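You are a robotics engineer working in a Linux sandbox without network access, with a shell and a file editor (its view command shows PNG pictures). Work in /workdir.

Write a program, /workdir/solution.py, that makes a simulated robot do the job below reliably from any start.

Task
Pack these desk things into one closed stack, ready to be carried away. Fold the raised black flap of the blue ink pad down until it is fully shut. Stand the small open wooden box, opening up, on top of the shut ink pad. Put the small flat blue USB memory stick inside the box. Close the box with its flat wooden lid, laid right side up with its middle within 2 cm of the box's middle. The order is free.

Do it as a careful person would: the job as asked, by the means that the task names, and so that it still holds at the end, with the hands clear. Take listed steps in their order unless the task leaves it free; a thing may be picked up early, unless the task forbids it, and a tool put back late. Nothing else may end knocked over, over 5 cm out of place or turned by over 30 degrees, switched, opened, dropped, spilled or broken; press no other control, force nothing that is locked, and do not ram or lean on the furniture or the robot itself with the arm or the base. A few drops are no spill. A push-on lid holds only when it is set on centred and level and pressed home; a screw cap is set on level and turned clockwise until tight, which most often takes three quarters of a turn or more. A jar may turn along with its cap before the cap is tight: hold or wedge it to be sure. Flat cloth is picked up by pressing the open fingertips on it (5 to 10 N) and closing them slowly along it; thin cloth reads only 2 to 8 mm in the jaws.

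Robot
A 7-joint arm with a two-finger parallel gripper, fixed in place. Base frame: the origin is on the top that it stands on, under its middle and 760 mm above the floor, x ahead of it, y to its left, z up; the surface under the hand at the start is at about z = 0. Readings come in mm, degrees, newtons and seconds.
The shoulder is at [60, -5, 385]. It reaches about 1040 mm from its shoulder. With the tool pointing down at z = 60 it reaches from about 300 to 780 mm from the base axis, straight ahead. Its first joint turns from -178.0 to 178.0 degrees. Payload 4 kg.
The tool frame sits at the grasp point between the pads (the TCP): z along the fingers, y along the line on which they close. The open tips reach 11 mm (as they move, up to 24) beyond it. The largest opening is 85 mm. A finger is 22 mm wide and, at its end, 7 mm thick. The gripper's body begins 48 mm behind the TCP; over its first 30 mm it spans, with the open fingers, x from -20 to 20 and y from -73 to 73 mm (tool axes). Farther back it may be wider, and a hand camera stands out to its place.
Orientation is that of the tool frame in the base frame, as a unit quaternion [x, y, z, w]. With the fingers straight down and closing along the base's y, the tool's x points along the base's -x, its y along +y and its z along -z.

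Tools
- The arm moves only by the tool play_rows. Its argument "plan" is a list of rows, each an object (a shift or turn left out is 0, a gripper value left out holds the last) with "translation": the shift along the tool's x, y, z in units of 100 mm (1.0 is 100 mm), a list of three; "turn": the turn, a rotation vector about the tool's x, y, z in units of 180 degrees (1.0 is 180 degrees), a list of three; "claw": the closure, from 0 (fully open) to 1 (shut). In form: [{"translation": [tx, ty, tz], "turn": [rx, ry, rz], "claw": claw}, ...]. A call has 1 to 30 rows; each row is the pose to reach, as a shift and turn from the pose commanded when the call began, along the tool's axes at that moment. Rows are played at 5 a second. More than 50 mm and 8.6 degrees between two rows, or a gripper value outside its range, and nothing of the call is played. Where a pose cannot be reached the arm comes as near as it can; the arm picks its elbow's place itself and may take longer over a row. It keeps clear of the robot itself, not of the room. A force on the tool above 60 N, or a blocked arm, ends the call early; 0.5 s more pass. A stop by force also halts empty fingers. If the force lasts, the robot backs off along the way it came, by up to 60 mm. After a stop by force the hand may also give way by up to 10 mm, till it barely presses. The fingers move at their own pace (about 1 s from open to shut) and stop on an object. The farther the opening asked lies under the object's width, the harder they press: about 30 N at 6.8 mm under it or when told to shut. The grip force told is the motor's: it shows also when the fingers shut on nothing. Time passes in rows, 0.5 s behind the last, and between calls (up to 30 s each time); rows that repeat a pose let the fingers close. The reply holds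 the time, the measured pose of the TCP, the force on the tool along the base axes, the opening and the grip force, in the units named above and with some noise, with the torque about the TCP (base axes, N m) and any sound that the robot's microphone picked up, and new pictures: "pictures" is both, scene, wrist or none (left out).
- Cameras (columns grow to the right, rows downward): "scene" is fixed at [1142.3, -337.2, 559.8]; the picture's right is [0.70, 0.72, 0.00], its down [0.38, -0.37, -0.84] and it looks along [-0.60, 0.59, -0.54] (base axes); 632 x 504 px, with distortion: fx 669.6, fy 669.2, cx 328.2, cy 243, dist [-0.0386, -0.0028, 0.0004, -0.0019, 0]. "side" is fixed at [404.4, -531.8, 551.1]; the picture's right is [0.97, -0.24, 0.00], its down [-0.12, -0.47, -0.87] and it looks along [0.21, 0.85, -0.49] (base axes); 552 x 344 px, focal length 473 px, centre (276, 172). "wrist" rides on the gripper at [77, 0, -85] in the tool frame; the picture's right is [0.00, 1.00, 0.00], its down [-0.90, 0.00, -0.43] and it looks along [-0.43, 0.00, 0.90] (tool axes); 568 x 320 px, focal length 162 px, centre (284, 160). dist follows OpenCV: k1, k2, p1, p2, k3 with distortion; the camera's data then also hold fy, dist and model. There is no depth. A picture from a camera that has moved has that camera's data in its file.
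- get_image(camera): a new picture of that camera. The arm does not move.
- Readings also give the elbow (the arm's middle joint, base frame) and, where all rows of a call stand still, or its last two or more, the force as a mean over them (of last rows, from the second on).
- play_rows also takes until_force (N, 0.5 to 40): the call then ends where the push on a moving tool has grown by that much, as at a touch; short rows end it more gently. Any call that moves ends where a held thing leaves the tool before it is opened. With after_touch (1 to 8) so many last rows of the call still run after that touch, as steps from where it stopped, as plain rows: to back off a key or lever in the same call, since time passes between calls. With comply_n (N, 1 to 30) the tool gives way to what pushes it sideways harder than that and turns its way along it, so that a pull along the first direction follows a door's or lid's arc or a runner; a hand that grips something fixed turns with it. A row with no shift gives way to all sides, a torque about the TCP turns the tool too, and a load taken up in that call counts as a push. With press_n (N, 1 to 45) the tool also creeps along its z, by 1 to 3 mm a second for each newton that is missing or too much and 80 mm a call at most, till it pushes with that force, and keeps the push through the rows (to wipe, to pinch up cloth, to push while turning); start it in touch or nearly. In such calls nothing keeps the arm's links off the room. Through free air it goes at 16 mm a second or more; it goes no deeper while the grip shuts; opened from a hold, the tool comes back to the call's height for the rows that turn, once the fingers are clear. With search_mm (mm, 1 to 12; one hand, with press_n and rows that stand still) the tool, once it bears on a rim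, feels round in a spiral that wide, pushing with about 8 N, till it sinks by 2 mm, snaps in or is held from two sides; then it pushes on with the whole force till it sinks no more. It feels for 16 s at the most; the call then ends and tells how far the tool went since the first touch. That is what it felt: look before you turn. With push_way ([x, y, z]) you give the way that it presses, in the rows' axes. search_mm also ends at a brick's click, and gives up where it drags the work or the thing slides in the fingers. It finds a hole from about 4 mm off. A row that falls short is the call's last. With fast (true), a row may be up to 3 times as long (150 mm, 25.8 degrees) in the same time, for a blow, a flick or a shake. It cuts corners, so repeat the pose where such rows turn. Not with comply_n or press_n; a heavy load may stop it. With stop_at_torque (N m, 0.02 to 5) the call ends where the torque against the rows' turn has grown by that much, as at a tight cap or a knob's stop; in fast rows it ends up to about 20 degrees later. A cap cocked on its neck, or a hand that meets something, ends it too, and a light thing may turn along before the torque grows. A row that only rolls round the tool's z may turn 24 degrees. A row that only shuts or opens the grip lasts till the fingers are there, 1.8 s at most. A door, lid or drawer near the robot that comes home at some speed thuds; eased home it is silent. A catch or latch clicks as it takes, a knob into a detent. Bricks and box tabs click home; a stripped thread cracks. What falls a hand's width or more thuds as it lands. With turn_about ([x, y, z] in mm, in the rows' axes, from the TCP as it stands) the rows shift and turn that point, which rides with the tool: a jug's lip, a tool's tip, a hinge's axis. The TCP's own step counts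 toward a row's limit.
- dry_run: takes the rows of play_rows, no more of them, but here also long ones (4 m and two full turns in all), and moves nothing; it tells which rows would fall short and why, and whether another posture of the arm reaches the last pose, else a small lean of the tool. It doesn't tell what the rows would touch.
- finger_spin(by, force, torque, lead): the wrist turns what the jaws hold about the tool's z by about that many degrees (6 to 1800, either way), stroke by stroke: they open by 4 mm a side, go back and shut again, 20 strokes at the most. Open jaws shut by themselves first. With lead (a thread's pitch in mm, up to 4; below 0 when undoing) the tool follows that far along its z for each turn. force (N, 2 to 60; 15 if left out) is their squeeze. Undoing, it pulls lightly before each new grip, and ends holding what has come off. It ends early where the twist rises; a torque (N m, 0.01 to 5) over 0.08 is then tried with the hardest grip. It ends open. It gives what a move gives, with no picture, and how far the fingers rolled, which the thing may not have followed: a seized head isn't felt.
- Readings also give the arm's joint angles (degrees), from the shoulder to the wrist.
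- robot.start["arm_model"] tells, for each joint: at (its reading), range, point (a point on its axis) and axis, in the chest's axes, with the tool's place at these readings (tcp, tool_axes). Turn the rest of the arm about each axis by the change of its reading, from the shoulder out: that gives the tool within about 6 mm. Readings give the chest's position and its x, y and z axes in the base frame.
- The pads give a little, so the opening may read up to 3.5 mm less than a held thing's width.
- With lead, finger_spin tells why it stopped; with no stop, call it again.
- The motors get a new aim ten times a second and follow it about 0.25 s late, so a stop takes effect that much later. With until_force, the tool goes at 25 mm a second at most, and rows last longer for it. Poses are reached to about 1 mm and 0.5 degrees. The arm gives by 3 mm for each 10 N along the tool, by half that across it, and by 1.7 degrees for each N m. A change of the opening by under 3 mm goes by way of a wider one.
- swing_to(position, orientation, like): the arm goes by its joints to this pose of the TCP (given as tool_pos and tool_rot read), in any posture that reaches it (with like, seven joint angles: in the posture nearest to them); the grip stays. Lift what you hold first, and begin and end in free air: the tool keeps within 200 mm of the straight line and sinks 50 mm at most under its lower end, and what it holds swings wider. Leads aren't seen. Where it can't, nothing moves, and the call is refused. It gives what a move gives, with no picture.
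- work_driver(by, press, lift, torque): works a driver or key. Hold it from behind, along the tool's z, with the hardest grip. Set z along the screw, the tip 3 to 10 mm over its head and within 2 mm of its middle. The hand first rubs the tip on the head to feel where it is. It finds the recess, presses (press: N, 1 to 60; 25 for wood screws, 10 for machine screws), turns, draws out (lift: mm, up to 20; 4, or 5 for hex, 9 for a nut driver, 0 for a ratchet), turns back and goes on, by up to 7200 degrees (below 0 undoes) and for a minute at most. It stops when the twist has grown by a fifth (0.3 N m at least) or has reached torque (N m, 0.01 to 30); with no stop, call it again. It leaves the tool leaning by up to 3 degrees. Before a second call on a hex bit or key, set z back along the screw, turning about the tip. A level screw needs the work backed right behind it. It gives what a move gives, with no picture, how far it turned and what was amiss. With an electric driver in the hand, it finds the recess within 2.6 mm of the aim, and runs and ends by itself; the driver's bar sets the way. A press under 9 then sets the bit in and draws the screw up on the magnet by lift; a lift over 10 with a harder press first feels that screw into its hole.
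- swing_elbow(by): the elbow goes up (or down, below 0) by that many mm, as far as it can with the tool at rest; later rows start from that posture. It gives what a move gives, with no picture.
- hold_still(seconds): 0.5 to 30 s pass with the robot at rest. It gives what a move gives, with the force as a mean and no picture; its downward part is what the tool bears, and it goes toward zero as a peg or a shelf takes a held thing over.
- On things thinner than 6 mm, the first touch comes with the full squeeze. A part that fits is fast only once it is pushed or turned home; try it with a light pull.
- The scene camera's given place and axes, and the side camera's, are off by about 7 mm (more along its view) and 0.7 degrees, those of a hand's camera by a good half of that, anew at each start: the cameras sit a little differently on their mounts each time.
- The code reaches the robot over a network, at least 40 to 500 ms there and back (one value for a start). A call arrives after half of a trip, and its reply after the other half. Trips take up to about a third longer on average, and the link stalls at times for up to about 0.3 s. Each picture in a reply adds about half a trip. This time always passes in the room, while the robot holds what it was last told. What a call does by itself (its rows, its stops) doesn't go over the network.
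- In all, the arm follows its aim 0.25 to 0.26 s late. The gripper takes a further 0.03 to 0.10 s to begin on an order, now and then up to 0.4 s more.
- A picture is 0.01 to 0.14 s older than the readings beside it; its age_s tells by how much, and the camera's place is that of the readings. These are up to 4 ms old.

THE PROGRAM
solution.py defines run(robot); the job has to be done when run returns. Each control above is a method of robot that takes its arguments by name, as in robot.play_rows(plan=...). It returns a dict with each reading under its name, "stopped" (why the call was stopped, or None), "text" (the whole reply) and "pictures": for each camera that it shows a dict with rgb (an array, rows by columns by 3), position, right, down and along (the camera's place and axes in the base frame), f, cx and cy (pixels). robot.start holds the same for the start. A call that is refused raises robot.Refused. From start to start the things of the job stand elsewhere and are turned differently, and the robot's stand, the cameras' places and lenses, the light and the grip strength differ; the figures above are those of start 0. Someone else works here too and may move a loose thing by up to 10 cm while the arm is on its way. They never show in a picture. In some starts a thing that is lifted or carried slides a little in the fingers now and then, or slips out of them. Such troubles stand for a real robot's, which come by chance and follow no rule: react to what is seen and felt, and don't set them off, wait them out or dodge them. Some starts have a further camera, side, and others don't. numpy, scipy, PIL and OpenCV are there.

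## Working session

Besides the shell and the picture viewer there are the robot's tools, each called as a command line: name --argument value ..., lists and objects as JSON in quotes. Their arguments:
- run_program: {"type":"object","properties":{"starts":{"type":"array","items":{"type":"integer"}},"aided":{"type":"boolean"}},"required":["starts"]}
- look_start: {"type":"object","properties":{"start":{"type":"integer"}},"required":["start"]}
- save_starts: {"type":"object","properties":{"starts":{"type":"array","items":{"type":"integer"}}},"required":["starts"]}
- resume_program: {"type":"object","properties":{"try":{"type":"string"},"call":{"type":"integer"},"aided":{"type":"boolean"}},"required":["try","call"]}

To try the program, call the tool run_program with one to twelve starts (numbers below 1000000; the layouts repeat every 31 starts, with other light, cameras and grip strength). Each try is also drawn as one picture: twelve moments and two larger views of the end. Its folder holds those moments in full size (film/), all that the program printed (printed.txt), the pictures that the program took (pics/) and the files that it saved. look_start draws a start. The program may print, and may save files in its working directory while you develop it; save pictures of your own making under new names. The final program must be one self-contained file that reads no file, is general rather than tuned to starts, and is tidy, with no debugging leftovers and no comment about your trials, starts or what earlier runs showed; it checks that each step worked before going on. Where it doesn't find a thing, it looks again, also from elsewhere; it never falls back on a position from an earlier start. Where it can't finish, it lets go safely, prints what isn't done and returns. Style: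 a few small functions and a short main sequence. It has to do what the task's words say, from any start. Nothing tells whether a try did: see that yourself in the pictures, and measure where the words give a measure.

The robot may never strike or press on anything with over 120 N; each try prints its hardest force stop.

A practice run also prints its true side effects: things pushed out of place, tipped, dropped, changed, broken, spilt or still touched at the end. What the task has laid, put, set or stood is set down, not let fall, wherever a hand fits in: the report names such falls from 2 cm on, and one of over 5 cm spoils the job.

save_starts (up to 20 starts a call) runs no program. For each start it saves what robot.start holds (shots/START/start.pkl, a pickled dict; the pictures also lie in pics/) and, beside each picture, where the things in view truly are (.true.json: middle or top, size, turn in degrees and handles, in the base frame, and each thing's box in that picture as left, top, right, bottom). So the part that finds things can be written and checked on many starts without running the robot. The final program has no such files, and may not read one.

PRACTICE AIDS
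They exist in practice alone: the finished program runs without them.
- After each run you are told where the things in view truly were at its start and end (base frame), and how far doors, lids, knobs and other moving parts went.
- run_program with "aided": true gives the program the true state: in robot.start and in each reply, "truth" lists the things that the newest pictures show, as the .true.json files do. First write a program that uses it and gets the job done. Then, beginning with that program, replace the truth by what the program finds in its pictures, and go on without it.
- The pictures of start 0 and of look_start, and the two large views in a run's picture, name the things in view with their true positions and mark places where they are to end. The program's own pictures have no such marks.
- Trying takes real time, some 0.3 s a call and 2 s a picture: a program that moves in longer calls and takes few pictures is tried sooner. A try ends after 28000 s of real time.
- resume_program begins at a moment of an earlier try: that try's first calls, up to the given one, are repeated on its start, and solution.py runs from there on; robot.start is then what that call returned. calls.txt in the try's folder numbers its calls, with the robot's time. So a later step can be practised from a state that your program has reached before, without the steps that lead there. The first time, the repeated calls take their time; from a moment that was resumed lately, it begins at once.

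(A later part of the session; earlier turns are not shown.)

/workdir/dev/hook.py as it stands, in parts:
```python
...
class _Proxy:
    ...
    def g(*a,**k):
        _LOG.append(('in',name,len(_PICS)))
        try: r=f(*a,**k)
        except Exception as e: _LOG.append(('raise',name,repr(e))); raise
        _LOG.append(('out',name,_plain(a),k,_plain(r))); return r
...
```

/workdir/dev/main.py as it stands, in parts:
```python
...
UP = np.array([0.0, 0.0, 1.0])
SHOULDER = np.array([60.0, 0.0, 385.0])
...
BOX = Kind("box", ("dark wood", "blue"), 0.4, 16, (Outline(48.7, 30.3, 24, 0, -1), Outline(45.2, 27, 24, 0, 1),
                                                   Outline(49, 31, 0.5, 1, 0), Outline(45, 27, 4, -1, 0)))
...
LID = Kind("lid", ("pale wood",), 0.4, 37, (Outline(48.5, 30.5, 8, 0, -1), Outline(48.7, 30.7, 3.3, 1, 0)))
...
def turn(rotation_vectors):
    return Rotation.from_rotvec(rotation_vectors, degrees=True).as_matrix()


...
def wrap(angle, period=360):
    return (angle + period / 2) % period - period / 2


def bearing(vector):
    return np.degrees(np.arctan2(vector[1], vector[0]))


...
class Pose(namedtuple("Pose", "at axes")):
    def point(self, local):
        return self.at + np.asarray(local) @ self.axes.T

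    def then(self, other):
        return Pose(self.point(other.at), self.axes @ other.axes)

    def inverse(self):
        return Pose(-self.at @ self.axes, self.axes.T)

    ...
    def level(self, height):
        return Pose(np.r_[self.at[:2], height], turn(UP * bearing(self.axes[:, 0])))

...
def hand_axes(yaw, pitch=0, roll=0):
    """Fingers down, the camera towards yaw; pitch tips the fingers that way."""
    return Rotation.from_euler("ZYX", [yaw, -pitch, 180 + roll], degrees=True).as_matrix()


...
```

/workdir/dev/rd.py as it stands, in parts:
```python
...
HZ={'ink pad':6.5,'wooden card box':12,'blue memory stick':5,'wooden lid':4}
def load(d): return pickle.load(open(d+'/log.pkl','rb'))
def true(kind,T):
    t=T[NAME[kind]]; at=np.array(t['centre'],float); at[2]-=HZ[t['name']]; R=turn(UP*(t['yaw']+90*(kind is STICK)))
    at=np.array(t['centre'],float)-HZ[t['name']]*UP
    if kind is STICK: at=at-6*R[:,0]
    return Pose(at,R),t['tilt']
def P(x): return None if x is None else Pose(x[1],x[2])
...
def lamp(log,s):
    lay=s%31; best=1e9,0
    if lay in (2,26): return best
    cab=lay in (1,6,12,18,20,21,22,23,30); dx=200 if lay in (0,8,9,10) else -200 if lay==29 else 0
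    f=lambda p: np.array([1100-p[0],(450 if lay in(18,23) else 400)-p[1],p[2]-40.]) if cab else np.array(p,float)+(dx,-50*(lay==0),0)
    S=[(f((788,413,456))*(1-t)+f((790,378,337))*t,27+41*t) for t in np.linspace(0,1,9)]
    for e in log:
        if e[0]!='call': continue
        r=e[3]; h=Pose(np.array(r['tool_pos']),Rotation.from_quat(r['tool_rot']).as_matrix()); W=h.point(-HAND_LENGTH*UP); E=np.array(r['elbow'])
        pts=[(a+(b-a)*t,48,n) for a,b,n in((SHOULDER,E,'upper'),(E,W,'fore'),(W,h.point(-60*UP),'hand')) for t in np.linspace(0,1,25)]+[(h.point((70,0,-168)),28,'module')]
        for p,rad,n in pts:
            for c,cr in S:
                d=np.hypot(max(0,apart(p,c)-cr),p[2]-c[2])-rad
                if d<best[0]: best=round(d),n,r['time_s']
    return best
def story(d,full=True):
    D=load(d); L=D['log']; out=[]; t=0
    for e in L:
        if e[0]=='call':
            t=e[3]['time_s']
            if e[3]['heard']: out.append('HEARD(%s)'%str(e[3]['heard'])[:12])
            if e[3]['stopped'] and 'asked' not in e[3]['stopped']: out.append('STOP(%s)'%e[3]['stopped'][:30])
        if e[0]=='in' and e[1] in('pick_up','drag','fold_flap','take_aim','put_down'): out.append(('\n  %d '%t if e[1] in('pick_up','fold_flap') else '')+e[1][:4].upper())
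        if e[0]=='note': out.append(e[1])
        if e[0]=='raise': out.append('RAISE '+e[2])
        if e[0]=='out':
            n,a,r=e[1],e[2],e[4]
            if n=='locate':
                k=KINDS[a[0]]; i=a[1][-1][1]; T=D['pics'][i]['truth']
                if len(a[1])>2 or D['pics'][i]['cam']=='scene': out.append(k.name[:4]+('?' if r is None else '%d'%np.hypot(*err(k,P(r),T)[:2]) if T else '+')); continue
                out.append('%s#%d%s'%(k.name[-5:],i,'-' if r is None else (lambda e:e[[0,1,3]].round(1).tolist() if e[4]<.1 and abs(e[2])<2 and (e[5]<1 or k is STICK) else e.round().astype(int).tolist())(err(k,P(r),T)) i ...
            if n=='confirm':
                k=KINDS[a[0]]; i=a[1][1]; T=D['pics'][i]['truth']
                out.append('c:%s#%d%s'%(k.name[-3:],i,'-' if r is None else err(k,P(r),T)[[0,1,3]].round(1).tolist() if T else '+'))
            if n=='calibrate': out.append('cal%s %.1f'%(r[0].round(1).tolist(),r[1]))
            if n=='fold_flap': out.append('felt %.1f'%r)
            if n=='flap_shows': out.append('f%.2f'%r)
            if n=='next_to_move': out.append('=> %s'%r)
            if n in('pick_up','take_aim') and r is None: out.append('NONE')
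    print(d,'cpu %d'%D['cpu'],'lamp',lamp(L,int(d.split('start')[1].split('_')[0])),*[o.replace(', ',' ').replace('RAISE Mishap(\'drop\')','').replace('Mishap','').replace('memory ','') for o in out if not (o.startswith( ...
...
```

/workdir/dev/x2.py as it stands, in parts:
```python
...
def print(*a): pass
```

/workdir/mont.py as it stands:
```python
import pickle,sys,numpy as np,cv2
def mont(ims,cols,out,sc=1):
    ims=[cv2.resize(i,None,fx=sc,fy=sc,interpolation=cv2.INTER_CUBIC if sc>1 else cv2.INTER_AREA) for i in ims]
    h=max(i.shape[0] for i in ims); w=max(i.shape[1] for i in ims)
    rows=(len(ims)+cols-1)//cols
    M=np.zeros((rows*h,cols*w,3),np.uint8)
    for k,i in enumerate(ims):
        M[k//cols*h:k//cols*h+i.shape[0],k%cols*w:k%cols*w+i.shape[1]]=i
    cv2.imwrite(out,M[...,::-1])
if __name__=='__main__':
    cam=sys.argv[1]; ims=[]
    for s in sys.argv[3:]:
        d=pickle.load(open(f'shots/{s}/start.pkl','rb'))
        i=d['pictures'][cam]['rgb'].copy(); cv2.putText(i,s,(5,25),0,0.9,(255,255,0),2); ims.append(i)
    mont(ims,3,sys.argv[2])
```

run_program --starts '[46,53,57,70,80,83,85,89]' --aided true

```text
start 46: the program ran to its end; ended at 238 s after 170 calls; force stops 0; side effects: none; picture: runs/017_start46/film.png
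truly, at the start (base frame, mm): ink pad lid middle [518.0, 237.0, 41.0], turned to 110.1 degrees (shut 0.0, open 180.0); wooden card box middle [706.0, 260.0, 12.0], turned 168.0 degrees; ink pad middle [477.0, 273.0, 7.0], turned -131.0 degrees; blue memory stick middle [620.0, 92.0, 5.0], turned 0.0 degrees; wooden lid middle [344.0, 77.0, 4.0], turned 0.0 degrees; spray bottle trigger middle [405.0, 537.0, 180.0], turned to -0.0 degrees (shut 0.0, open 20.0); spray bottle middle [375.0, 545.0, 112.0], turned 165.0 degrees; battery charger middle [220.0, 450.0, 17.0], turned 0.0 degrees; battery pack middle [300.0, 470.0, 28.0], turned 10.0 degrees; battery pack middle [310.0, 400.0, 28.0], turned 0.0 degrees; lid middle [470.0, 580.0, 210.0], turned 0.0 degrees; orange memory stick middle [120.0, 358.0, 5.0], turned 20.0 degrees; pen middle [115.0, 535.0, 5.0], turned 17.0 degrees; backup key middle [26.0, 418.0, 30.0], slid to -0.0 (shut 0.0, open 2.0); sticky notes middle [100.0, 598.0, 5.0], turned 12.0 degrees; water bottle middle [470.0, 580.0, 107.0], turned 0.0 degrees
truly, at the end (base frame, mm): ink pad lid middle [476.0, 273.0, 14.0], turned to -0.0 degrees (shut 0.0, open 180.0); wooden card box middle [478.0, 273.0, 28.0], turned -131.0 degrees; ink pad middle [476.0, 273.0, 7.0], turned -131.0 degrees; blue memory stick middle [481.0, 275.0, 25.0], turned -41.0 degrees; wooden lid middle [477.0, 273.0, 41.0], turned 50.0 degrees; battery pack middle [310.0, 400.0, 28.0], turned 0.0 degrees; microfibre cloth middle [577.0, 469.0, 3.0]; battery pack middle [300.0, 470.0, 28.0], turned 10.0 degrees; spray bottle trigger middle [405.0, 537.0, 180.0], turned to -0.0 degrees (shut 0.0, open 20.0); spray bottle middle [375.0, 545.0, 112.0], turned 165.0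 degrees; water bottle middle [470.0, 580.0, 107.0], turned 0.0 degrees; battery charger middle [220.0, 450.0, 17.0], turned 0.0 degrees; lid middle [470.0, 580.0, 210.0], turned 0.0 degrees; keyboard middle [130.0, 235.0, 13.0], turned 1.0 degrees; orange memory stick middle [120.0, 358.0, 5.0], turned 20.0 degrees; sponge middle [860.0, 225.0, 16.0]
truly, parts that move: ink pad lid turns from 0 (shut) to 180 (open) degrees: 110.1 at the start, -0 to 110.1 on the way, -0 at the end; spray bottle trigger turns from 0 (shut) to 20 (open) degrees: -0 at the start, -0 to -0 on the way, -0 at the end; backup key slides from 0 (shut) to 2 (open) mm: -0 at the start, -0 to -0 on the way, -0 at the end
The stack is packed.

start 53: the program ran to its end; ended at 242 s after 197 calls; force stops 0; side effects: none; picture: runs/017_start53/film.png
truly, at the start (base frame, mm): ink pad lid middle [584.0, 266.0, 1.0], turned to 110.1 degrees (shut 0.0, open 180.0); wooden card box middle [359.0, 150.0, -28.0], turned -87.0 degrees; ink pad middle [635.0, 285.0, -33.0], turned 111.0 degrees; blue memory stick middle [480.0, 308.0, -35.0], turned 180.0 degrees; wooden lid middle [659.0, 404.0, -36.0], turned 180.0 degrees; cordless desk lamp middle [310.0, -101.0, 188.0], turned 180.0 degrees; desk mains plug middle [520.0, -288.0, 130.0], turned 180.0 degrees; lid middle [630.0, -180.0, 170.0], turned 180.0 degrees; spray bottle trigger middle [695.0, -137.0, 140.0], turned to -0.0 degrees (shut 0.0, open 20.0); desk lamp switch middle [263.0, -173.0, -18.0], slid to -0.0 (shut 0.0, open 2.0); water bottle middle [630.0, -180.0, 67.0], turned 180.0 degrees; desk mains cord middle [483.0, -237.0, -27.0]; microfibre cloth middle [523.0, -69.0, -37.0]; spray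 bottle middle [725.0, -145.0, 72.0], turned -15.0 degrees
truly, at the end (base frame, mm): ink pad lid middle [636.0, 285.0, -26.0], turned to -0.0 degrees (shut 0.0, open 180.0); wooden card box middle [630.0, 283.0, -12.0], turned -71.0 degrees; ink pad middle [636.0, 285.0, -33.0], turned 111.0 degrees; blue memory stick middle [630.0, 277.0, -15.0], turned -161.0 degrees; wooden lid middle [630.0, 284.0, 1.0], turned -71.0 degrees; battery pack middle [790.0, 0.0, -12.0], turned 180.0 degrees; keyboard middle [970.0, 165.0, -27.0], turned -179.0 degrees; microfibre cloth middle [523.0, -69.0, -37.0]; battery pack middle [800.0, -70.0, -12.0], turned -170.0 degrees; battery charger middle [880.0, -50.0, -23.0], turned 180.0 degrees; spray bottle trigger middle [695.0, -137.0, 140.0], turned to -0.0 degrees (shut 0.0, open 20.0); orange memory stick middle [980.0, 41.0, -35.0], turned -160.0 degrees; sponge middle [240.0, 175.0, -24.0]; spray bottle middle [725.0, -145.0, 72.0], turned -15.0 degrees; water bottle middle [630.0, -180.0, 67.0], turned 180.0 degrees
truly, parts that move: ink pad lid turns from 0 (shut) to 180 (open) degrees: 110.1 at the start, -0 to 110.1 on the way, -0 at the end; spray bottle trigger turns from 0 (shut) to 20 (open) degrees: -0 at the start, -0 to -0 on the way, -0 at the end; desk lamp switch slides from 0 (shut) to 2 (open) mm: -0 at the start, -0 to -0 on the way, -0 at the end
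Trying again: the box is not where it was
The stack is packed.

start 57: the program ran to its end; ended at 395 s after 261 calls; force stops 0; side effects: none; picture: runs/017_start57/film.png
truly, at the start (base frame, mm): ink pad lid middle [276.0, 526.0, 41.0], turned to 110.1 degrees (shut 0.0, open 180.0); wooden card box middle [337.0, 696.0, 12.0], turned 129.0 degrees; ink pad middle [230.0, 555.0, 7.0], turned -123.0 degrees; blue memory stick middle [445.0, 574.0, 5.0], turned 45.0 degrees; wooden lid middle [474.0, 492.0, 4.0], turned 45.0 degrees
truly, at the end (base frame, mm): ink pad lid middle [230.0, 556.0, 14.0], turned to -0.0 degrees (shut 0.0, open 180.0); wooden card box middle [232.0, 555.0, 28.0], turned 58.0 degrees; ink pad middle [230.0, 556.0, 7.0], turned -123.0 degrees; blue memory stick middle [236.0, 557.0, 25.0], turned -31.0 degrees; wooden lid middle [232.0, 555.0, 41.0], turned 58.0 degrees; battery pack middle [7.0, 573.0, 28.0], turned 45.0 degrees; battery pack middle [-49.0, 615.0, 28.0], turned 55.0 degrees; microfibre cloth middle [148.0, 810.0, 3.0]; spray bottle trigger middle [-23.0, 737.0, 180.0], turned to -0.0 degrees (shut 0.0, open 20.0); keyboard middle [-3.0, 329.0, 13.0], turned 46.0 degrees; battery charger middle [-92.0, 544.0, 17.0], turned 45.0 degrees; spray bottle middle [-49.0, 721.0, 112.0], turned -150.0 degrees; water bottle middle [-7.0, 813.0, 107.0], turned 45.0 degrees; orange memory stick middle [-98.0, 409.0, 5.0], turned 65.0 degrees; lid middle [-7.0, 813.0, 210.0], turned 45.0 degrees; sponge middle [520.0, 838.0, 16.0]
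truly, parts that move: ink pad lid turns from 0 (shut) to 180 (open) degrees: 110.1 at the start, -0 to 110.1 on the way, -0 at the end; spray bottle trigger turns from 0 (shut) to 20 (open) degrees: -0 at the start, -0 to -0 on the way, -0 at the end
Trying again: the thing slipped out of the fingers
Trying again: the thing slipped out of the fingers
Trying again: the thing slipped out of the fingers
The stack is packed.

start 70: the program ran to its end; ended at 252 s after 196 calls; force stops 0; side effects: none; picture: runs/017_start70/film.png
truly, at the start (base frame, mm): ink pad lid middle [681.0, 217.0, 41.0], turned to 110.1 degrees (shut 0.0, open 180.0); wooden card box middle [768.0, 333.0, 12.0], turned -17.0 degrees; ink pad middle [627.0, 228.0, 7.0], turned -102.0 degrees; blue memory stick middle [820.0, 92.0, 5.0], turned 0.0 degrees; wooden lid middle [536.0, 108.0, 4.0], turned 0.0 degrees; orange memory stick middle [320.0, 358.0, 5.0], turned 20.0 degrees; battery charger middle [420.0, 450.0, 17.0], turned 0.0 degrees; backup key middle [226.0, 418.0, 30.0], slid to -0.0 (shut 0.0, open 2.0); battery pack middle [510.0, 400.0, 28.0], turned 0.0 degrees; keyboard middle [330.0, 235.0, 13.0], turned 1.0 degrees; battery pack middle [500.0, 470.0, 28.0], turned 10.0 degrees; backup hub middle [200.0, 410.0, 14.0], turned 0.0 degrees; spray bottle trigger middle [605.0, 537.0, 180.0], turned to -0.0 degrees (shut 0.0, open 20.0); pen middle [315.0, 535.0, 5.0], turned 17.0 degrees; spray bottle middle [575.0, 545.0, 112.0], turned 165.0 degrees; sticky notes middle [300.0, 598.0, 5.0], turned 12.0 degrees
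truly, at the end (base frame, mm): ink pad lid middle [627.0, 229.0, 14.0], turned to -0.0 degrees (shut 0.0, open 180.0); wooden card box middle [627.0, 230.0, 28.0], turned 77.0 degrees; ink pad middle [627.0, 229.0, 7.0], turned -102.0 degrees; blue memory stick middle [628.0, 232.0, 25.0], turned -15.0 degrees; wooden lid middle [626.0, 228.0, 44.0], turned 78.0 degrees; battery pack middle [510.0, 400.0, 28.0], turned 0.0 degrees; battery pack middle [500.0, 470.0, 28.0], turned 10.0 degrees; keyboard middle [330.0, 235.0, 13.0], turned 1.0 degrees; microfibre cloth middle [777.0, 469.0, 3.0]; battery charger middle [420.0, 450.0, 17.0], turned 0.0 degrees; spray bottle trigger middle [605.0, 537.0, 180.0], turned to -0.0 degrees (shut 0.0, open 20.0); spray bottle middle [575.0, 545.0, 112.0], turned 165.0 degrees; orange memory stick middle [320.0, 358.0, 5.0], turned 20.0 degrees; water bottle middle [670.0, 580.0, 107.0], turned 0.0 degrees; lid middle [670.0, 580.0, 210.0], turned 0.0 degrees; sponge middle [1060.0, 225.0, 16.0]
truly, parts that move: ink pad lid turns from 0 (shut) to 180 (open) degrees: 110.1 at the start, -0 to 110.1 on the way, -0 at the end; backup key slides from 0 (shut) to 2 (open) mm: -0 at the start, -0 to -0 on the way, -0 at the end; spray bottle trigger turns from 0 (shut) to 20 (open) degrees: -0 at the start, -0 to -0 on the way, -0 at the end
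The stack is packed.

start 80: the program ran to its end; ended at 292 s after 217 calls; force stops 0; side effects: none; picture: runs/017_start80/film.png
truly, at the start (base frame, mm): ink pad lid middle [531.0, 328.0, 1.0], turned to 110.1 degrees (shut 0.0, open 180.0); wooden card box middle [493.0, 202.0, -28.0], turned -159.0 degrees; ink pad middle [578.0, 357.0, -33.0], turned 121.0 degrees; blue memory stick middle [480.0, 358.0, -35.0], turned 180.0 degrees; wooden lid middle [655.0, 478.0, -36.0], turned 180.0 degrees; sponge middle [240.0, 225.0, -24.0]
truly, at the end (base frame, mm): ink pad lid middle [579.0, 357.0, -26.0], turned to -0.0 degrees (shut 0.0, open 180.0); wooden card box middle [577.0, 355.0, -12.0], turned -59.0 degrees; ink pad middle [579.0, 357.0, -33.0], turned 121.0 degrees; blue memory stick middle [578.0, 349.0, -15.0], turned -149.0 degrees; wooden lid middle [577.0, 356.0, 1.0], turned -59.0 degrees; battery pack middle [790.0, 50.0, -12.0], turned 180.0 degrees; sponge middle [240.0, 225.0, -24.0]; microfibre cloth middle [523.0, -19.0, -37.0]; keyboard middle [970.0, 215.0, -27.0], turned -179.0 degrees; battery pack middle [800.0, -20.0, -12.0], turned -170.0 degrees
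truly, parts that move: ink pad lid turns from 0 (shut) to 180 (open) degrees: 110.1 at the start, -0 to 110.1 on the way, -0 at the end; spray bottle trigger turns from 0 (shut) to 20 (open) degrees: -0 at the start, -0 to -0 on the way, -0 at the end; desk lamp switch slides from 0 (shut) to 2 (open) mm: -0 at the start, -0 to -0 on the way, -0 at the end
Trying again: the thing slipped out of the fingers
The stack is packed.

start 83: the program ran to its end; ended at 250 s after 170 calls; force stops 0; side effects: none; picture: runs/017_start83/film.png
truly, at the start (base frame, mm): ink pad lid middle [600.0, 151.0, 1.0], turned to 110.1 degrees (shut 0.0, open 180.0); wooden card box middle [506.0, 135.0, -28.0], turned 157.0 degrees; ink pad middle [640.0, 114.0, -33.0], turned 47.0 degrees; blue memory stick middle [480.0, 308.0, -35.0], turned 180.0 degrees; wooden lid middle [785.0, 314.0, -36.0], turned 180.0 degrees; sponge middle [240.0, 175.0, -24.0]; microfibre cloth middle [523.0, -69.0, -37.0]; spray bottle trigger middle [695.0, -137.0, 140.0], turned to -0.0 degrees (shut 0.0, open 20.0); lid middle [630.0, -180.0, 170.0], turned 180.0 degrees; battery pack middle [790.0, 0.0, -12.0], turned 180.0 degrees; cordless desk lamp middle [310.0, -101.0, 188.0], turned 180.0 degrees; water bottle middle [630.0, -180.0, 67.0], turned 180.0 degrees; spray bottle middle [725.0, -145.0, 72.0], turned -15.0 degrees; battery pack middle [800.0, -70.0, -12.0], turned -170.0 degrees
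truly, at the end (base frame, mm): ink pad lid middle [641.0, 114.0, -26.0], turned to -0.0 degrees (shut 0.0, open 180.0); wooden card box middle [640.0, 113.0, -12.0], turned -133.0 degrees; ink pad middle [641.0, 114.0, -33.0], turned 47.0 degrees; blue memory stick middle [637.0, 111.0, -15.0], turned 137.0 degrees; wooden lid middle [640.0, 113.0, 1.0], turned -133.0 degrees; battery pack middle [790.0, 0.0, -12.0], turned 180.0 degrees; microfibre cloth middle [523.0, -69.0, -37.0]; battery pack middle [800.0, -70.0, -12.0], turned -170.0 degrees; spray bottle trigger middle [695.0, -137.0, 140.0], turned to -0.0 degrees (shut 0.0, open 20.0); spray bottle middle [725.0, -145.0, 72.0], turned -15.0 degrees; water bottle middle [630.0, -180.0, 67.0], turned 180.0 degrees; lid middle [630.0, -180.0, 170.0], turned 180.0 degrees; battery charger middle [880.0, -50.0, -23.0], turned 180.0 degrees; keyboard middle [970.0, 165.0, -27.0], turned -179.0 degrees; orange memory stick middle [980.0, 41.0, -35.0], turned -160.0 degrees; desk mains cord middle [483.0, -237.0, -27.0]
truly, parts that move: ink pad lid turns from 0 (shut) to 180 (open) degrees: 110.1 at the start, -0 to 110.1 on the way, -0 at the end; spray bottle trigger turns from 0 (shut) to 20 (open) degrees: -0 at the start, -0 to -0 on the way, -0 at the end; desk lamp switch slides from 0 (shut) to 2 (open) mm: -0 at the start, -0 to -0 on the way, -0 at the end; backup key slides from 0 (shut) to 2 (open) mm: -0 at the start, -0 to -0 on the way, -0 at the end
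The stack is packed.

start 85: the program ran to its end; ended at 230 s after 182 calls; force stops 0; side effects: none; picture: runs/017_start85/film.png
truly, at the start (base frame, mm): ink pad lid middle [649.0, 219.0, 1.0], turned to 110.1 degrees (shut 0.0, open 180.0); wooden card box middle [392.0, 203.0, -28.0], turned -163.0 degrees; ink pad middle [654.0, 274.0, -33.0], turned 175.0 degrees; blue memory stick middle [480.0, 358.0, -35.0], turned 180.0 degrees; wooden lid middle [716.0, 437.0, -36.0], turned 180.0 degrees; sponge middle [240.0, 225.0, -24.0]; cordless desk lamp middle [310.0, -51.0, 188.0], turned 180.0 degrees
truly, at the end (base frame, mm): ink pad lid middle [654.0, 275.0, -26.0], turned to -0.0 degrees (shut 0.0, open 180.0); wooden card box middle [654.0, 275.0, -12.0], turned 175.0 degrees; ink pad middle [654.0, 275.0, -33.0], turned 175.0 degrees; blue memory stick middle [649.0, 278.0, -15.0], turned 82.0 degrees; wooden lid middle [654.0, 275.0, 1.0], turned 174.0 degrees; battery pack middle [790.0, 50.0, -12.0], turned 180.0 degrees; microfibre cloth middle [523.0, -19.0, -37.0]; battery pack middle [800.0, -20.0, -12.0], turned -170.0 degrees; keyboard middle [970.0, 215.0, -27.0], turned -179.0 degrees; spray bottle trigger middle [695.0, -87.0, 140.0], turned to -0.0 degrees (shut 0.0, open 20.0); battery charger middle [880.0, 0.0, -23.0], turned 180.0 degrees; spray bottle middle [725.0, -95.0, 72.0], turned -15.0 degrees; sponge middle [240.0, 225.0, -24.0]; water bottle middle [630.0, -130.0, 67.0], turned 180.0 degrees; orange memory stick middle [980.0, 91.0, -35.0], turned -160.0 degrees; lid middle [630.0, -130.0, 170.0], turned 180.0 degrees
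truly, parts that move: ink pad lid turns from 0 (shut) to 180 (open) degrees: 110.1 at the start, -0 to 110.1 on the way, -0 at the end; spray bottle trigger turns from 0 (shut) to 20 (open) degrees: -0 at the start, -0 to -0 on the way, -0 at the end; desk lamp switch slides from 0 (shut) to 2 (open) mm: -0 at the start, -0 to -0 on the way, -0 at the end
The stack is packed.

start 89: the program ran to its end; ended at 263 s after 206 calls; force stops 0; side effects: none; picture: runs/017_start89/film.png
truly, at the start (base frame, mm): ink pad lid middle [624.0, 149.0, 41.0], turned to 110.1 degrees (shut 0.0, open 180.0); wooden card box middle [648.0, 342.0, 12.0], turned -93.0 degrees; ink pad middle [651.0, 197.0, 7.0], turned 151.0 degrees; blue memory stick middle [620.0, 92.0, 5.0], turned 0.0 degrees; wooden lid middle [371.0, 119.0, 4.0], turned 0.0 degrees; sponge middle [860.0, 225.0, 16.0]
truly, at the end (base frame, mm): ink pad lid middle [651.0, 197.0, 14.0], turned to -0.0 degrees (shut 0.0, open 180.0); wooden card box middle [649.0, 194.0, 28.0], turned 152.0 degrees; ink pad middle [651.0, 197.0, 7.0], turned 151.0 degrees; blue memory stick middle [652.0, 189.0, 25.0], turned -118.0 degrees; wooden lid middle [649.0, 194.0, 41.0], turned -28.0 degrees; sponge middle [860.0, 225.0, 16.0]; microfibre cloth middle [577.0, 469.0, 3.0]; cordless desk lamp middle [790.0, 501.0, 228.0], turned 0.0 degrees; battery pack middle [310.0, 400.0, 28.0], turned 0.0 degrees; water bottle middle [470.0, 580.0, 107.0], turned 0.0 degrees; spray bottle trigger middle [405.0, 537.0, 180.0], turned to -0.0 degrees (shut 0.0, open 20.0); lid middle [470.0, 580.0, 210.0], turned 0.0 degrees; spray bottle middle [375.0, 545.0, 112.0], turned 165.0 degrees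; battery pack middle [300.0, 470.0, 28.0], turned 10.0 degrees; desk mains cord middle [617.0, 637.0, 13.0]
truly, parts that move: ink pad lid turns from 0 (shut) to 180 (open) degrees: 110.1 at the start, -0 to 110.1 on the way, -0 at the end; spray bottle trigger turns from 0 (shut) to 20 (open) degrees: -0 at the start, -0 to -0 on the way, -0 at the end
Trying again: the lid is not where it was
The stack is packed.
```

```bash
cd /workdir && cat > dev/t3.py <<'E'
import sys; sys.path[:0]=['dev','.']
from rd import *
for d in sys.argv[1:]:
    D=load(d); L=D['log']; out=[]
    for i,e in enumerate(L):
        if e[0]=='in' and e[1]=='put_down': i0=i
        if e[0]=='out' and e[1]=='put_down':
            k,grip,pose=e[2][1],P(e[2][2]),P(e[2][3]); out.append(k[-3:])
            for x in L[i0:i]:
                if x[0]=='call' and x[3]['stopped']:
                    r=x[3]; h=Pose(np.array(r['tool_pos']),Rotation.from_quat(r['tool_rot']).as_matrix())
                    out.append(str(pose.inverse().point(h.then(grip).at).round(1).tolist()).replace(', ',' '))
        if e[0]=='call' and e[3]['heard']: out.append('%s'%(e[3]['heard']))
    print(d[-7:],'cpu%d'%D['cpu'],lamp(L,int(d.split('start')[1].split('_')[0]))[0],*out)
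E
python dev/t3.py runs/017*; python dev/rd.py runs/017_start{70,53} | cut -c1-250 | grep PICK
```

```text
start46 cpu32 65 thud box [0.9 -0.3 0.7] ick [-0.7 -1.1 -0.2] lid [-0.2 0.6 0.1]
start53 cpu37 4 thud box [0.2 -0.4 0.4] ick [0.8 -0.0 -0.1] lid [0.9 -0.4 0.7]
start57 cpu53 1000000000.0 box [0.4 0.4 0.1] ick [0.4 -0.7 0.0] lid [-0.3 -0.5 0.7]
start70 cpu33 135 thud box [-0.4 -1.0 0.0] ick [-0.5 0.4 -0.1] lid [0.6 0.4 2.7] [3.0 -0.8 2.8] [-2.7 -0.6 2.7] [-0.3 2.1 2.7] [0.1 -2.5 2.8] [-0.2 -0.9 2.9]
start80 cpu41 41 thud box [0.2 -0.7 0.2] ick [-0.6 -0.3 -0.0] lid [0.4 -0.5 1.7] [2.3 -0.1 1.6] [-3.6 -0.8 4.4] [0.4 2.2 4.4] [0.6 -3.3 1.5]
start83 cpu33 37 thud box [-0.9 -1.0 0.2] ick [1.3 -0.9 -0.0] lid [-0.3 -0.4 0.3]
start85 cpu31 1 thud box [0.7 -0.1 7.2] ick [-1.3 -0.2 0.1] lid [0.7 -1.9 1.1] [1.8 -1.3 2.8] [-2.2 -1.4 2.2] [-0.7 3.6 4.0] [0.8 -3.0 4.0] [0.8 -0.7 1.2]
start89 cpu44 58 box [0.0 -0.7 0.2] ick [-0.3 0.8 -0.1] lid [-0.7 -1.7 0.2]
  100 PICK box#15[-0.2 -0.6 0.0] c:box#16[-0.1 -0.3 0.4] TAKE c:pad#17[0.2 0.3 0.3] PUT_ box#19[-0.1 0.0 0.4] stick#19- => stick 
  148 PICK stick#21[1.1 0.7 -1.2] c:ick#22[2.5 0.9 -1.0] TAKE c:box#23[0.1 -0.5 0.2] PUT_ box#25[0.5 0.7 -0.4] stick#25[0.4 0.8 -0.9] => lid 
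  193 PICK lid#27[-1.1 0.2 -0.3] c:lid#28[-0.0 0.4 -0.2] TAKE c:box#29[0.6 1.7 -0.4] PUT_ lid#31[0 2 -3 0 0 0] => None
  92 PICK box#15[0.1 0.9 -0.0] c:box#16- RAISE ('the box is not where it was') box#18- => box 
  118 PICK box#20[-0.5 -0.6 0.7] box#22[-0.7 1.0 0.5] c:box#23[-0.4 0.5 0.4] TAKE c:pad#24[0.1 1.7 -0.4] PUT_ box#26[-0.2 -0.3 -0.1] stick#26- => stick 
  158 PICK stick#28[-0.2 0.2 -0.3] c:ick#29[0.7 -0.6 0.8] TAKE c:box#30[0.0 -1.2 -0.0] PUT_ box#32[-0.7 0.3 0.1] stick#32[-0.2 -0.1 0.8] => lid 
  195 PICK lid#34[0.8 -0.7 0.1] c:lid#35[0.4 -0.3 0.8] TAKE c:box#36[-0.9 -1.0 0.0] PUT_ lid#38[-0.9 0.1 0.8] => None
```

```bash
cd /workdir && cat > dev/t7.py <<'E'
import sys; sys.path[:0]=['dev','.']
from rd import *
for d in sys.argv[1:]:
    L=load(d)['log']; s=int(d.split('start')[1]); fn=''
    for e in L:
        if e[0]=='in' and e[1] not in('locate','confirm','flap_shows'): fn=e[1]
        if e[0]=='call':
            c=lamp([e],s)
            if c[0]<30: r=e[3]; print(s,fn,e[1][:5],c,np.round(r['tool_pos']).tolist(),np.round(r['joint angles']).astype(int).tolist(),np.round(r['elbow']).astype(int).tolist())
E
python dev/t7.py runs/017_start{53,85}
```

```text
53  play_ (4, 'hand', 7.7) [422.0, -5.0, 260.0] [18, 19, 25, 115, -10, 48, -131] [194, 37, 781]
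53 pick_up play_ (7, 'hand', 97.3) [361.0, 134.0, 70.0] [29, 43, 6, 130, -30, 8, 99] [314, 135, 690]
53 pick_up swing (8, 'hand', 98.8) [361.0, 134.0, 69.0] [32, 44, 11, 130, -44, 10, 112] [311, 149, 688]
53 pick_up play_ (7, 'hand', 99.5) [361.0, 135.0, 70.0] [31, 43, 10, 130, -44, 10, 113] [311, 144, 688]
53 pick_up play_ (17, 'hand', 102.4) [360.0, 148.0, 48.0] [29, 47, 4, 130, -46, 2, 112] [329, 147, 674]
53 pick_up swing (17, 'hand', 104.1) [360.0, 148.0, 49.0] [32, 47, 7, 130, -71, 5, 136] [325, 162, 671]
53 pick_up play_ (18, 'hand', 104.9) [359.0, 149.0, 48.0] [32, 47, 6, 130, -71, 4, 136] [327, 156, 671]
53 pick_up play_ (18, 'hand', 105.7) [359.0, 149.0, 48.0] [32, 47, 6, 130, -71, 4, 136] [327, 156, 671]
53 pick_up play_ (17, 'fore', 109.1) [359.0, 150.0, -5.0] [16, 58, -15, 128, -61, -15, 130] [406, 92, 605]
53 next_to_move play_ (18, 'hand', 111.1) [360.0, 150.0, 71.0] [40, 44, 17, 131, -67, 12, 132] [287, 184, 688]
53 next_to_move play_ (18, 'hand', 112.0) [360.0, 150.0, 70.0] [40, 44, 17, 131, -67, 12, 132] [287, 184, 688]
53 pick_up play_ (6, 'hand', 123.9) [360.0, 132.0, 70.0] [30, 43, 9, 130, -40, 10, 109] [312, 139, 690]
53 pick_up swing (6, 'hand', 124.9) [360.0, 133.0, 70.0] [32, 43, 11, 129, -44, 11, 113] [307, 147, 688]
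53 pick_up play_ (7, 'hand', 125.6) [361.0, 133.0, 70.0] [32, 43, 11, 130, -44, 10, 113] [309, 149, 690]
53 pick_up play_ (6, 'hand', 128.5) [360.0, 133.0, 70.0] [32, 43, 11, 130, -44, 10, 113] [309, 149, 690]
85 fold_flap play_ (29, 'upper', 62.8) [656.0, 279.0, 10.0] [29, 71, 14, 61, -23, 46, 75] [409, 191, 521]
85 fold_flap play_ (26, 'upper', 66.5) [656.0, 279.0, 1.0] [29, 72, 13, 61, -22, 46, 75] [413, 190, 515]
85 pick_up play_ (25, 'hand', 95.0) [374.0, 198.0, 70.0] [38, 44, 8, 122, -21, 14, 5] [299, 176, 686]
85 pick_up swing (25, 'hand', 96.5) [374.0, 198.0, 70.0] [42, 45, 13, 122, -34, 16, 17] [283, 194, 683]
85 pick_up play_ (27, 'hand', 97.4) [376.0, 199.0, 70.0] [42, 45, 13, 122, -34, 16, 17] [287, 195, 679]
85 pick_up play_ (9, 'hand', 100.9) [390.0, 204.0, 49.0] [32, 48, -1, 128, -37, -6, 21] [328, 164, 666]
85 pick_up swing (8, 'hand', 101.9) [390.0, 203.0, 49.0] [32, 48, -2, 128, -37, -6, 20] [325, 163, 669]
85 pick_up play_ (9, 'hand', 102.7) [389.0, 203.0, 48.0] [33, 48, -1, 128, -37, -6, 20] [327, 165, 662]
85 pick_up play_ (9, 'hand', 103.7) [389.0, 203.0, 48.0] [33, 48, -1, 128, -37, -6, 20] [327, 165, 662]
85 pick_up play_ (1, 'fore', 107.0) [389.0, 203.0, -13.0] [27, 59, -8, 126, -33, -17, 18] [378, 160, 600]
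85 pick_up play_ (1, 'hand', 108.7) [390.0, 203.0, -12.0] [27, 59, -8, 126, -33, -17, 18] [384, 162, 604]
85 pick_up play_ (3, 'hand', 109.9) [389.0, 202.0, 21.0] [29, 53, -6, 127, -34, -12, 19] [353, 159, 635]
```

```bash
cd /workdir && cat > dev/t8.py <<'E'
import sys; sys.path[:0]=['dev','.']
from rd import *
for d in sorted(glob.glob('runs/01[37]_start*')):
    L=[e for e in load(d)['log'] if e[0]=='call']; s=int(d.split('start')[1])
    if s%31 in (1,6,12,18,20,21,22,23,30): print(s,s%31,*[(np.round(e[3]['tool_pos']).astype(int).tolist(),lamp([e],s)[:2]) for e in L[:5]])
for s in range(40):
    if s%31 in (1,6,12,18,20,21,22,23,30):
        r=pickle.load(open(f'shots/{s}/start.pkl','rb')); print(s,np.round(r['tool_pos']).astype(int).tolist(),lamp([('call',0,0,r)],s)[:2],end='; ')
E
python dev/t8.py
```

```text
1 1 ([472, 284, 266], (130, 'upper')) ([510, 262, 244], (123, 'upper')) ([510, 262, 244], (138, 'upper')) ([550, 240, 220], (130, 'upper')) ([548, 242, 220], (131, 'upper'))
20 20 ([437, 158, 229], (70, 'hand')) ([488, 223, 224], (117, 'upper')) ([488, 223, 224], (140, 'upper')) ([541, 288, 220], (132, 'upper')) ([541, 286, 221], (132, 'upper'))
53 22 ([399, -135, 280], (68, 'hand')) ([422, -5, 260], (4, 'hand')) ([441, 122, 240], (48, 'hand')) ([464, 250, 221], (140, 'upper')) ([463, 250, 222], (145, 'upper'))
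80 18 ([167, 517, 264], (159, 'upper')) ([515, 324, 222], (114, 'upper')) ([515, 324, 222], (125, 'upper')) ([515, 326, 219], (125, 'upper')) ([537, 339, 205], (115, 'upper'))
83 21 ([510, 189, 206], (105, 'upper')) ([544, 201, 213], (101, 'upper')) ([544, 201, 213], (124, 'upper')) ([578, 212, 220], (120, 'upper')) ([578, 212, 221], (120, 'upper'))
85 23 ([314, 282, 245], (94, 'hand')) ([511, 330, 222], (116, 'upper')) ([511, 329, 222], (126, 'upper')) ([512, 330, 220], (126, 'upper')) ([533, 345, 204], (116, 'upper'))
1 [472, 284, 266] (130, 'upper'); 6 [433, 88, 290] (39, 'hand'); 12 [503, -207, 210] (111, 'upper'); 18 [538, 80, 305] (118, 'module'); 20 [437, 157, 229] (70, 'hand'); 21 [333, 354, 222] (151, 'upper'); 22 [510, 47, 305] (100, 'module'); 23 [401, 192, 271] (41, 'hand'); 30 [536, -47, 244] (98, 'module'); 32 [380, 233, 238] (106, 'hand'); 37 [532, -55, 270] (102, 'module'); 
```

```bash
cd /workdir && ls runs/017_start85/film | head -20; python - <<'E'
import sys; sys.path[:0]=['dev','.']
from rd import *
f=sorted(glob.glob('runs/017_start85/film/*')); g=sorted(glob.glob('runs/017_start53/film/*'))
mont([cv2.imread(x)[...,::-1] for x in (f[5],g[0],g[4],g[5])],2,'v/a.png',0.8)
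E
```

```text
00_0s.png
01_13s.png
02_29s.png
03_48s.png
04_68s.png
05_86s.png
06_102s.png
07_122s.png
08_146s.png
09_173s.png
10_204s.png
11_230s.png
```

View /workdir/v/a.png

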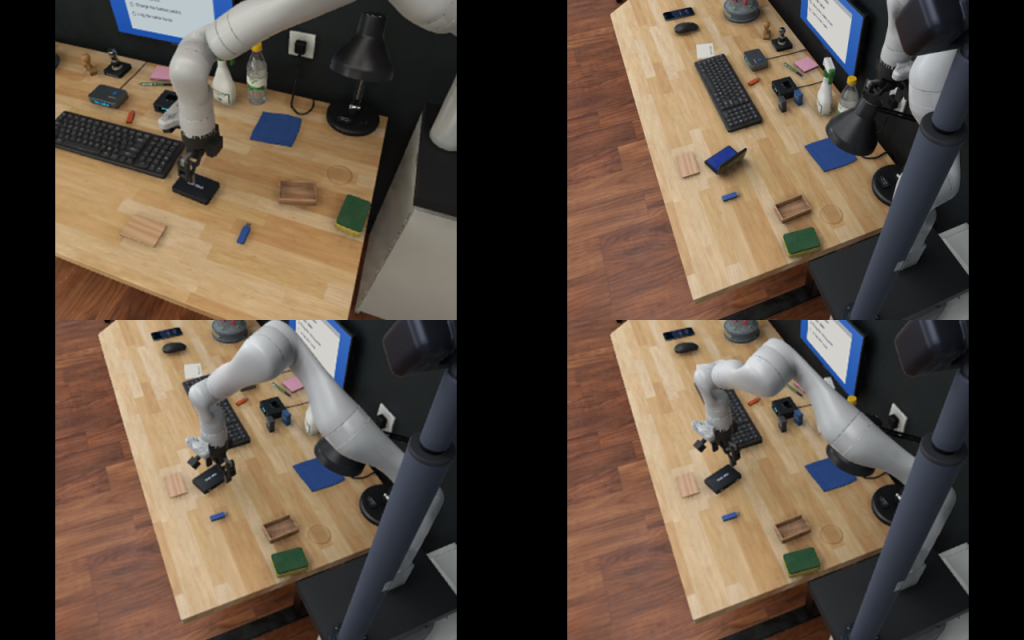

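```bash
cd /workdir && cat > dev/t9.py <<'E'
import sys; sys.path[:0]=['dev','.']
from rd import *
rng=np.random.default_rng(0)
def clear(lay,p,axes):
    W=p-309.5*axes[:,2]
    return lamp([('call',0,0,dict(tool_pos=p,tool_rot=Rotation.from_matrix(axes).as_quat(),elbow=(SHOULDER+W)/2+250*UP,time_s=0))],lay)[0]
mid={}
for s in range(31):
    T=json.load(open(glob.glob(f'shots/{s}/pics/*scene.true.json')[0])); T=T.get('things',T) if isinstance(T,dict) else T
    mid[s]=np.mean([t['centre'] for t in T if t['name'] in HZ],0)
az=[]
for s in range(40):
    r=pickle.load(open(f'shots/{s}/start.pkl','rb')); az.append(round(wrap(bearing(r['tool_pos'])-bearing(mid[s%31]))))
print(sorted(az))
for lay in (22,12,23,29,7):
    res=[]
    o=mid[lay]-SHOULDER*(1,1,0); g=SHOULDER*(1,1,0)+turn(UP*bearing(o))@(np.clip(np.linalg.norm(o[:2]),380,560),0,220)
    while len(res)<40:
        a=bearing(mid[lay])+rng.uniform(-50,50); r=rng.uniform(420,576); p=turn(UP*a)@(r,0,rng.uniform(210,345)); y0=rng.uniform(-140,140)
        if clear(lay,p,hand_axes(a+y0))<25: continue
        out=[]
        for mode in range(3):
            c=1e9
            for t in np.linspace(0,1,9):
                q=p+(g-p)*t; r1=np.hypot(*g[:2])
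                if mode: q=turn(UP*(a+(bearing(g)-a)*t))@(r+(r1-r)*(min(1,2.5*t) if mode==2 and r1>r else t),0,q[2])
                c=min(c,clear(lay,q,hand_axes(bearing(q)+y0+(np.sign(y0)*100-y0)*t)))
            out.append(c)
        res.append(out)
    print(lay,g.round(),np.sort(res,0)[:4].T.tolist())
E
python dev/t9.py
```

```text
[-46, -40, -32, -29, -29, -28, -27, -24, -23, -23, -15, -10, -9, -5, -4, -3, -3, 9, 9, 9, 9, 10, 11, 11, 14, 16, 18, 18, 22, 24, 27, 28, 31, 32, 34, 35, 35, 38, 42, 44]
22 [533. 287. 220.] [[38, 45, 54, 58], [45, 54, 58, 69], [45, 54, 58, 69]]
12 [565. 243. 220.] [[38, 41, 50, 72], [38, 41, 50, 72], [38, 41, 50, 72]]
23 [533. 300. 220.] [[36, 36, 39, 54], [36, 39, 54, 72], [36, 39, 54, 72]]
29 [413. 144. 220.] [[25, 32, 42, 48], [25, 32, 42, 48], [25, 32, 42, 48]]
7 [586. 156. 220.] [[182, 184, 185, 185], [163, 172, 174, 175], [153, 153, 153, 153]]
```

```bash
cd /workdir && cat > dev/t10.py <<'E'
import sys; sys.path[:0]=['dev','.']
from rd import *
rows=[]
for d in sorted(glob.glob('runs/01[3-9]_start*')+glob.glob('runs/02*_start*')):
    if not os.path.exists(d+'/log.pkl'): continue
    D=load(d); L=D['log']
    for i,e in enumerate(L):
        if e[0]=='call': r=e[3]
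        if e[0]=='out' and e[1]=='confirm' and e[2][0]=='box': c=e
        if e[0]=='out' and e[1]=='take_aim' and e[2][1]=='lid' and e[4] is not None:
            T=D['pics'][c[2][1][1]]['truth']
            if not T: continue
            h=Pose(np.array(r['tool_pos']),Rotation.from_quat(r['tool_rot']).as_matrix())
            def E(k,p):
                tp=true(k,T)[0]; return np.r_[(p.at-tp.at)[:2]@h.level(0).axes[:2,:2],wrap(bearing(p.axes[:,0])-bearing(tp.axes[:,0]),180),(p.at-tp.at)[2]]
            side=np.sign(h.level(0).inverse().point(P(c[4]).at)[1])
            rows.append(np.array([E(BOX,P(c[2][2])),E(BOX,P(c[4])),E(LID,h.then(P(e[2][2]))),E(LID,h.then(P(e[4])))])*(1,side,side,1))
R=np.array(rows); print(len(R)); np.set_printoptions(precision=2)
for n,x in (('box over',R[:,0]),('box side',R[:,1]),('lid grip',R[:,2]),('lid held',R[:,3]),('held-side',R[:,3]-R[:,1]),('held-over',R[:,3]-R[:,0]),('held-mean',R[:,3]-R[:,:2].mean(1)),('grip-side',R[:,2]-R[:,1]),('mean-mean',R[:,2:].mean(1)-R[:,:2].mean(1))):
    print(n,x.mean(0),x.std(0),abs(x).max(0))
E
python dev/t10.py
```

```text
33
box over [ 0.08 -0.39  0.12  0.01] [0.97 0.97 0.37 0.1 ] [2.83 3.43 1.15 0.21]
box side [-0.   -0.42  0.07  0.01] [0.78 0.54 0.29 0.1 ] [2.18 1.67 0.95 0.21]
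lid grip [ 0.07  0.07  0.2  -0.46] [0.96 0.3  0.42 1.01] [2.3  0.7  1.01 3.49]
lid held [-0.05  0.07  0.19 -0.46] [0.94 0.57 0.39 1.01] [2.44 1.63 1.15 3.49]
held-side [-0.04  0.49  0.12 -0.47] [0.89 0.43 0.46 1.05] [2.39 1.41 1.03 3.6 ]
held-over [-0.13  0.46  0.07 -0.47] [0.82 0.83 0.52 1.05] [2.5  3.07 1.24 3.6 ]
held-mean [-0.09  0.47  0.1  -0.47] [0.82 0.51 0.45 1.05] [2.45 1.57 0.97 3.6 ]
grip-side [ 0.07  0.49  0.13 -0.47] [0.93 0.58 0.55 1.05] [1.96 1.75 1.38 3.6 ]
mean-mean [-0.03  0.47  0.1  -0.47] [0.79 0.55 0.44 1.05] [2.   1.55 0.95 3.6 ]
```

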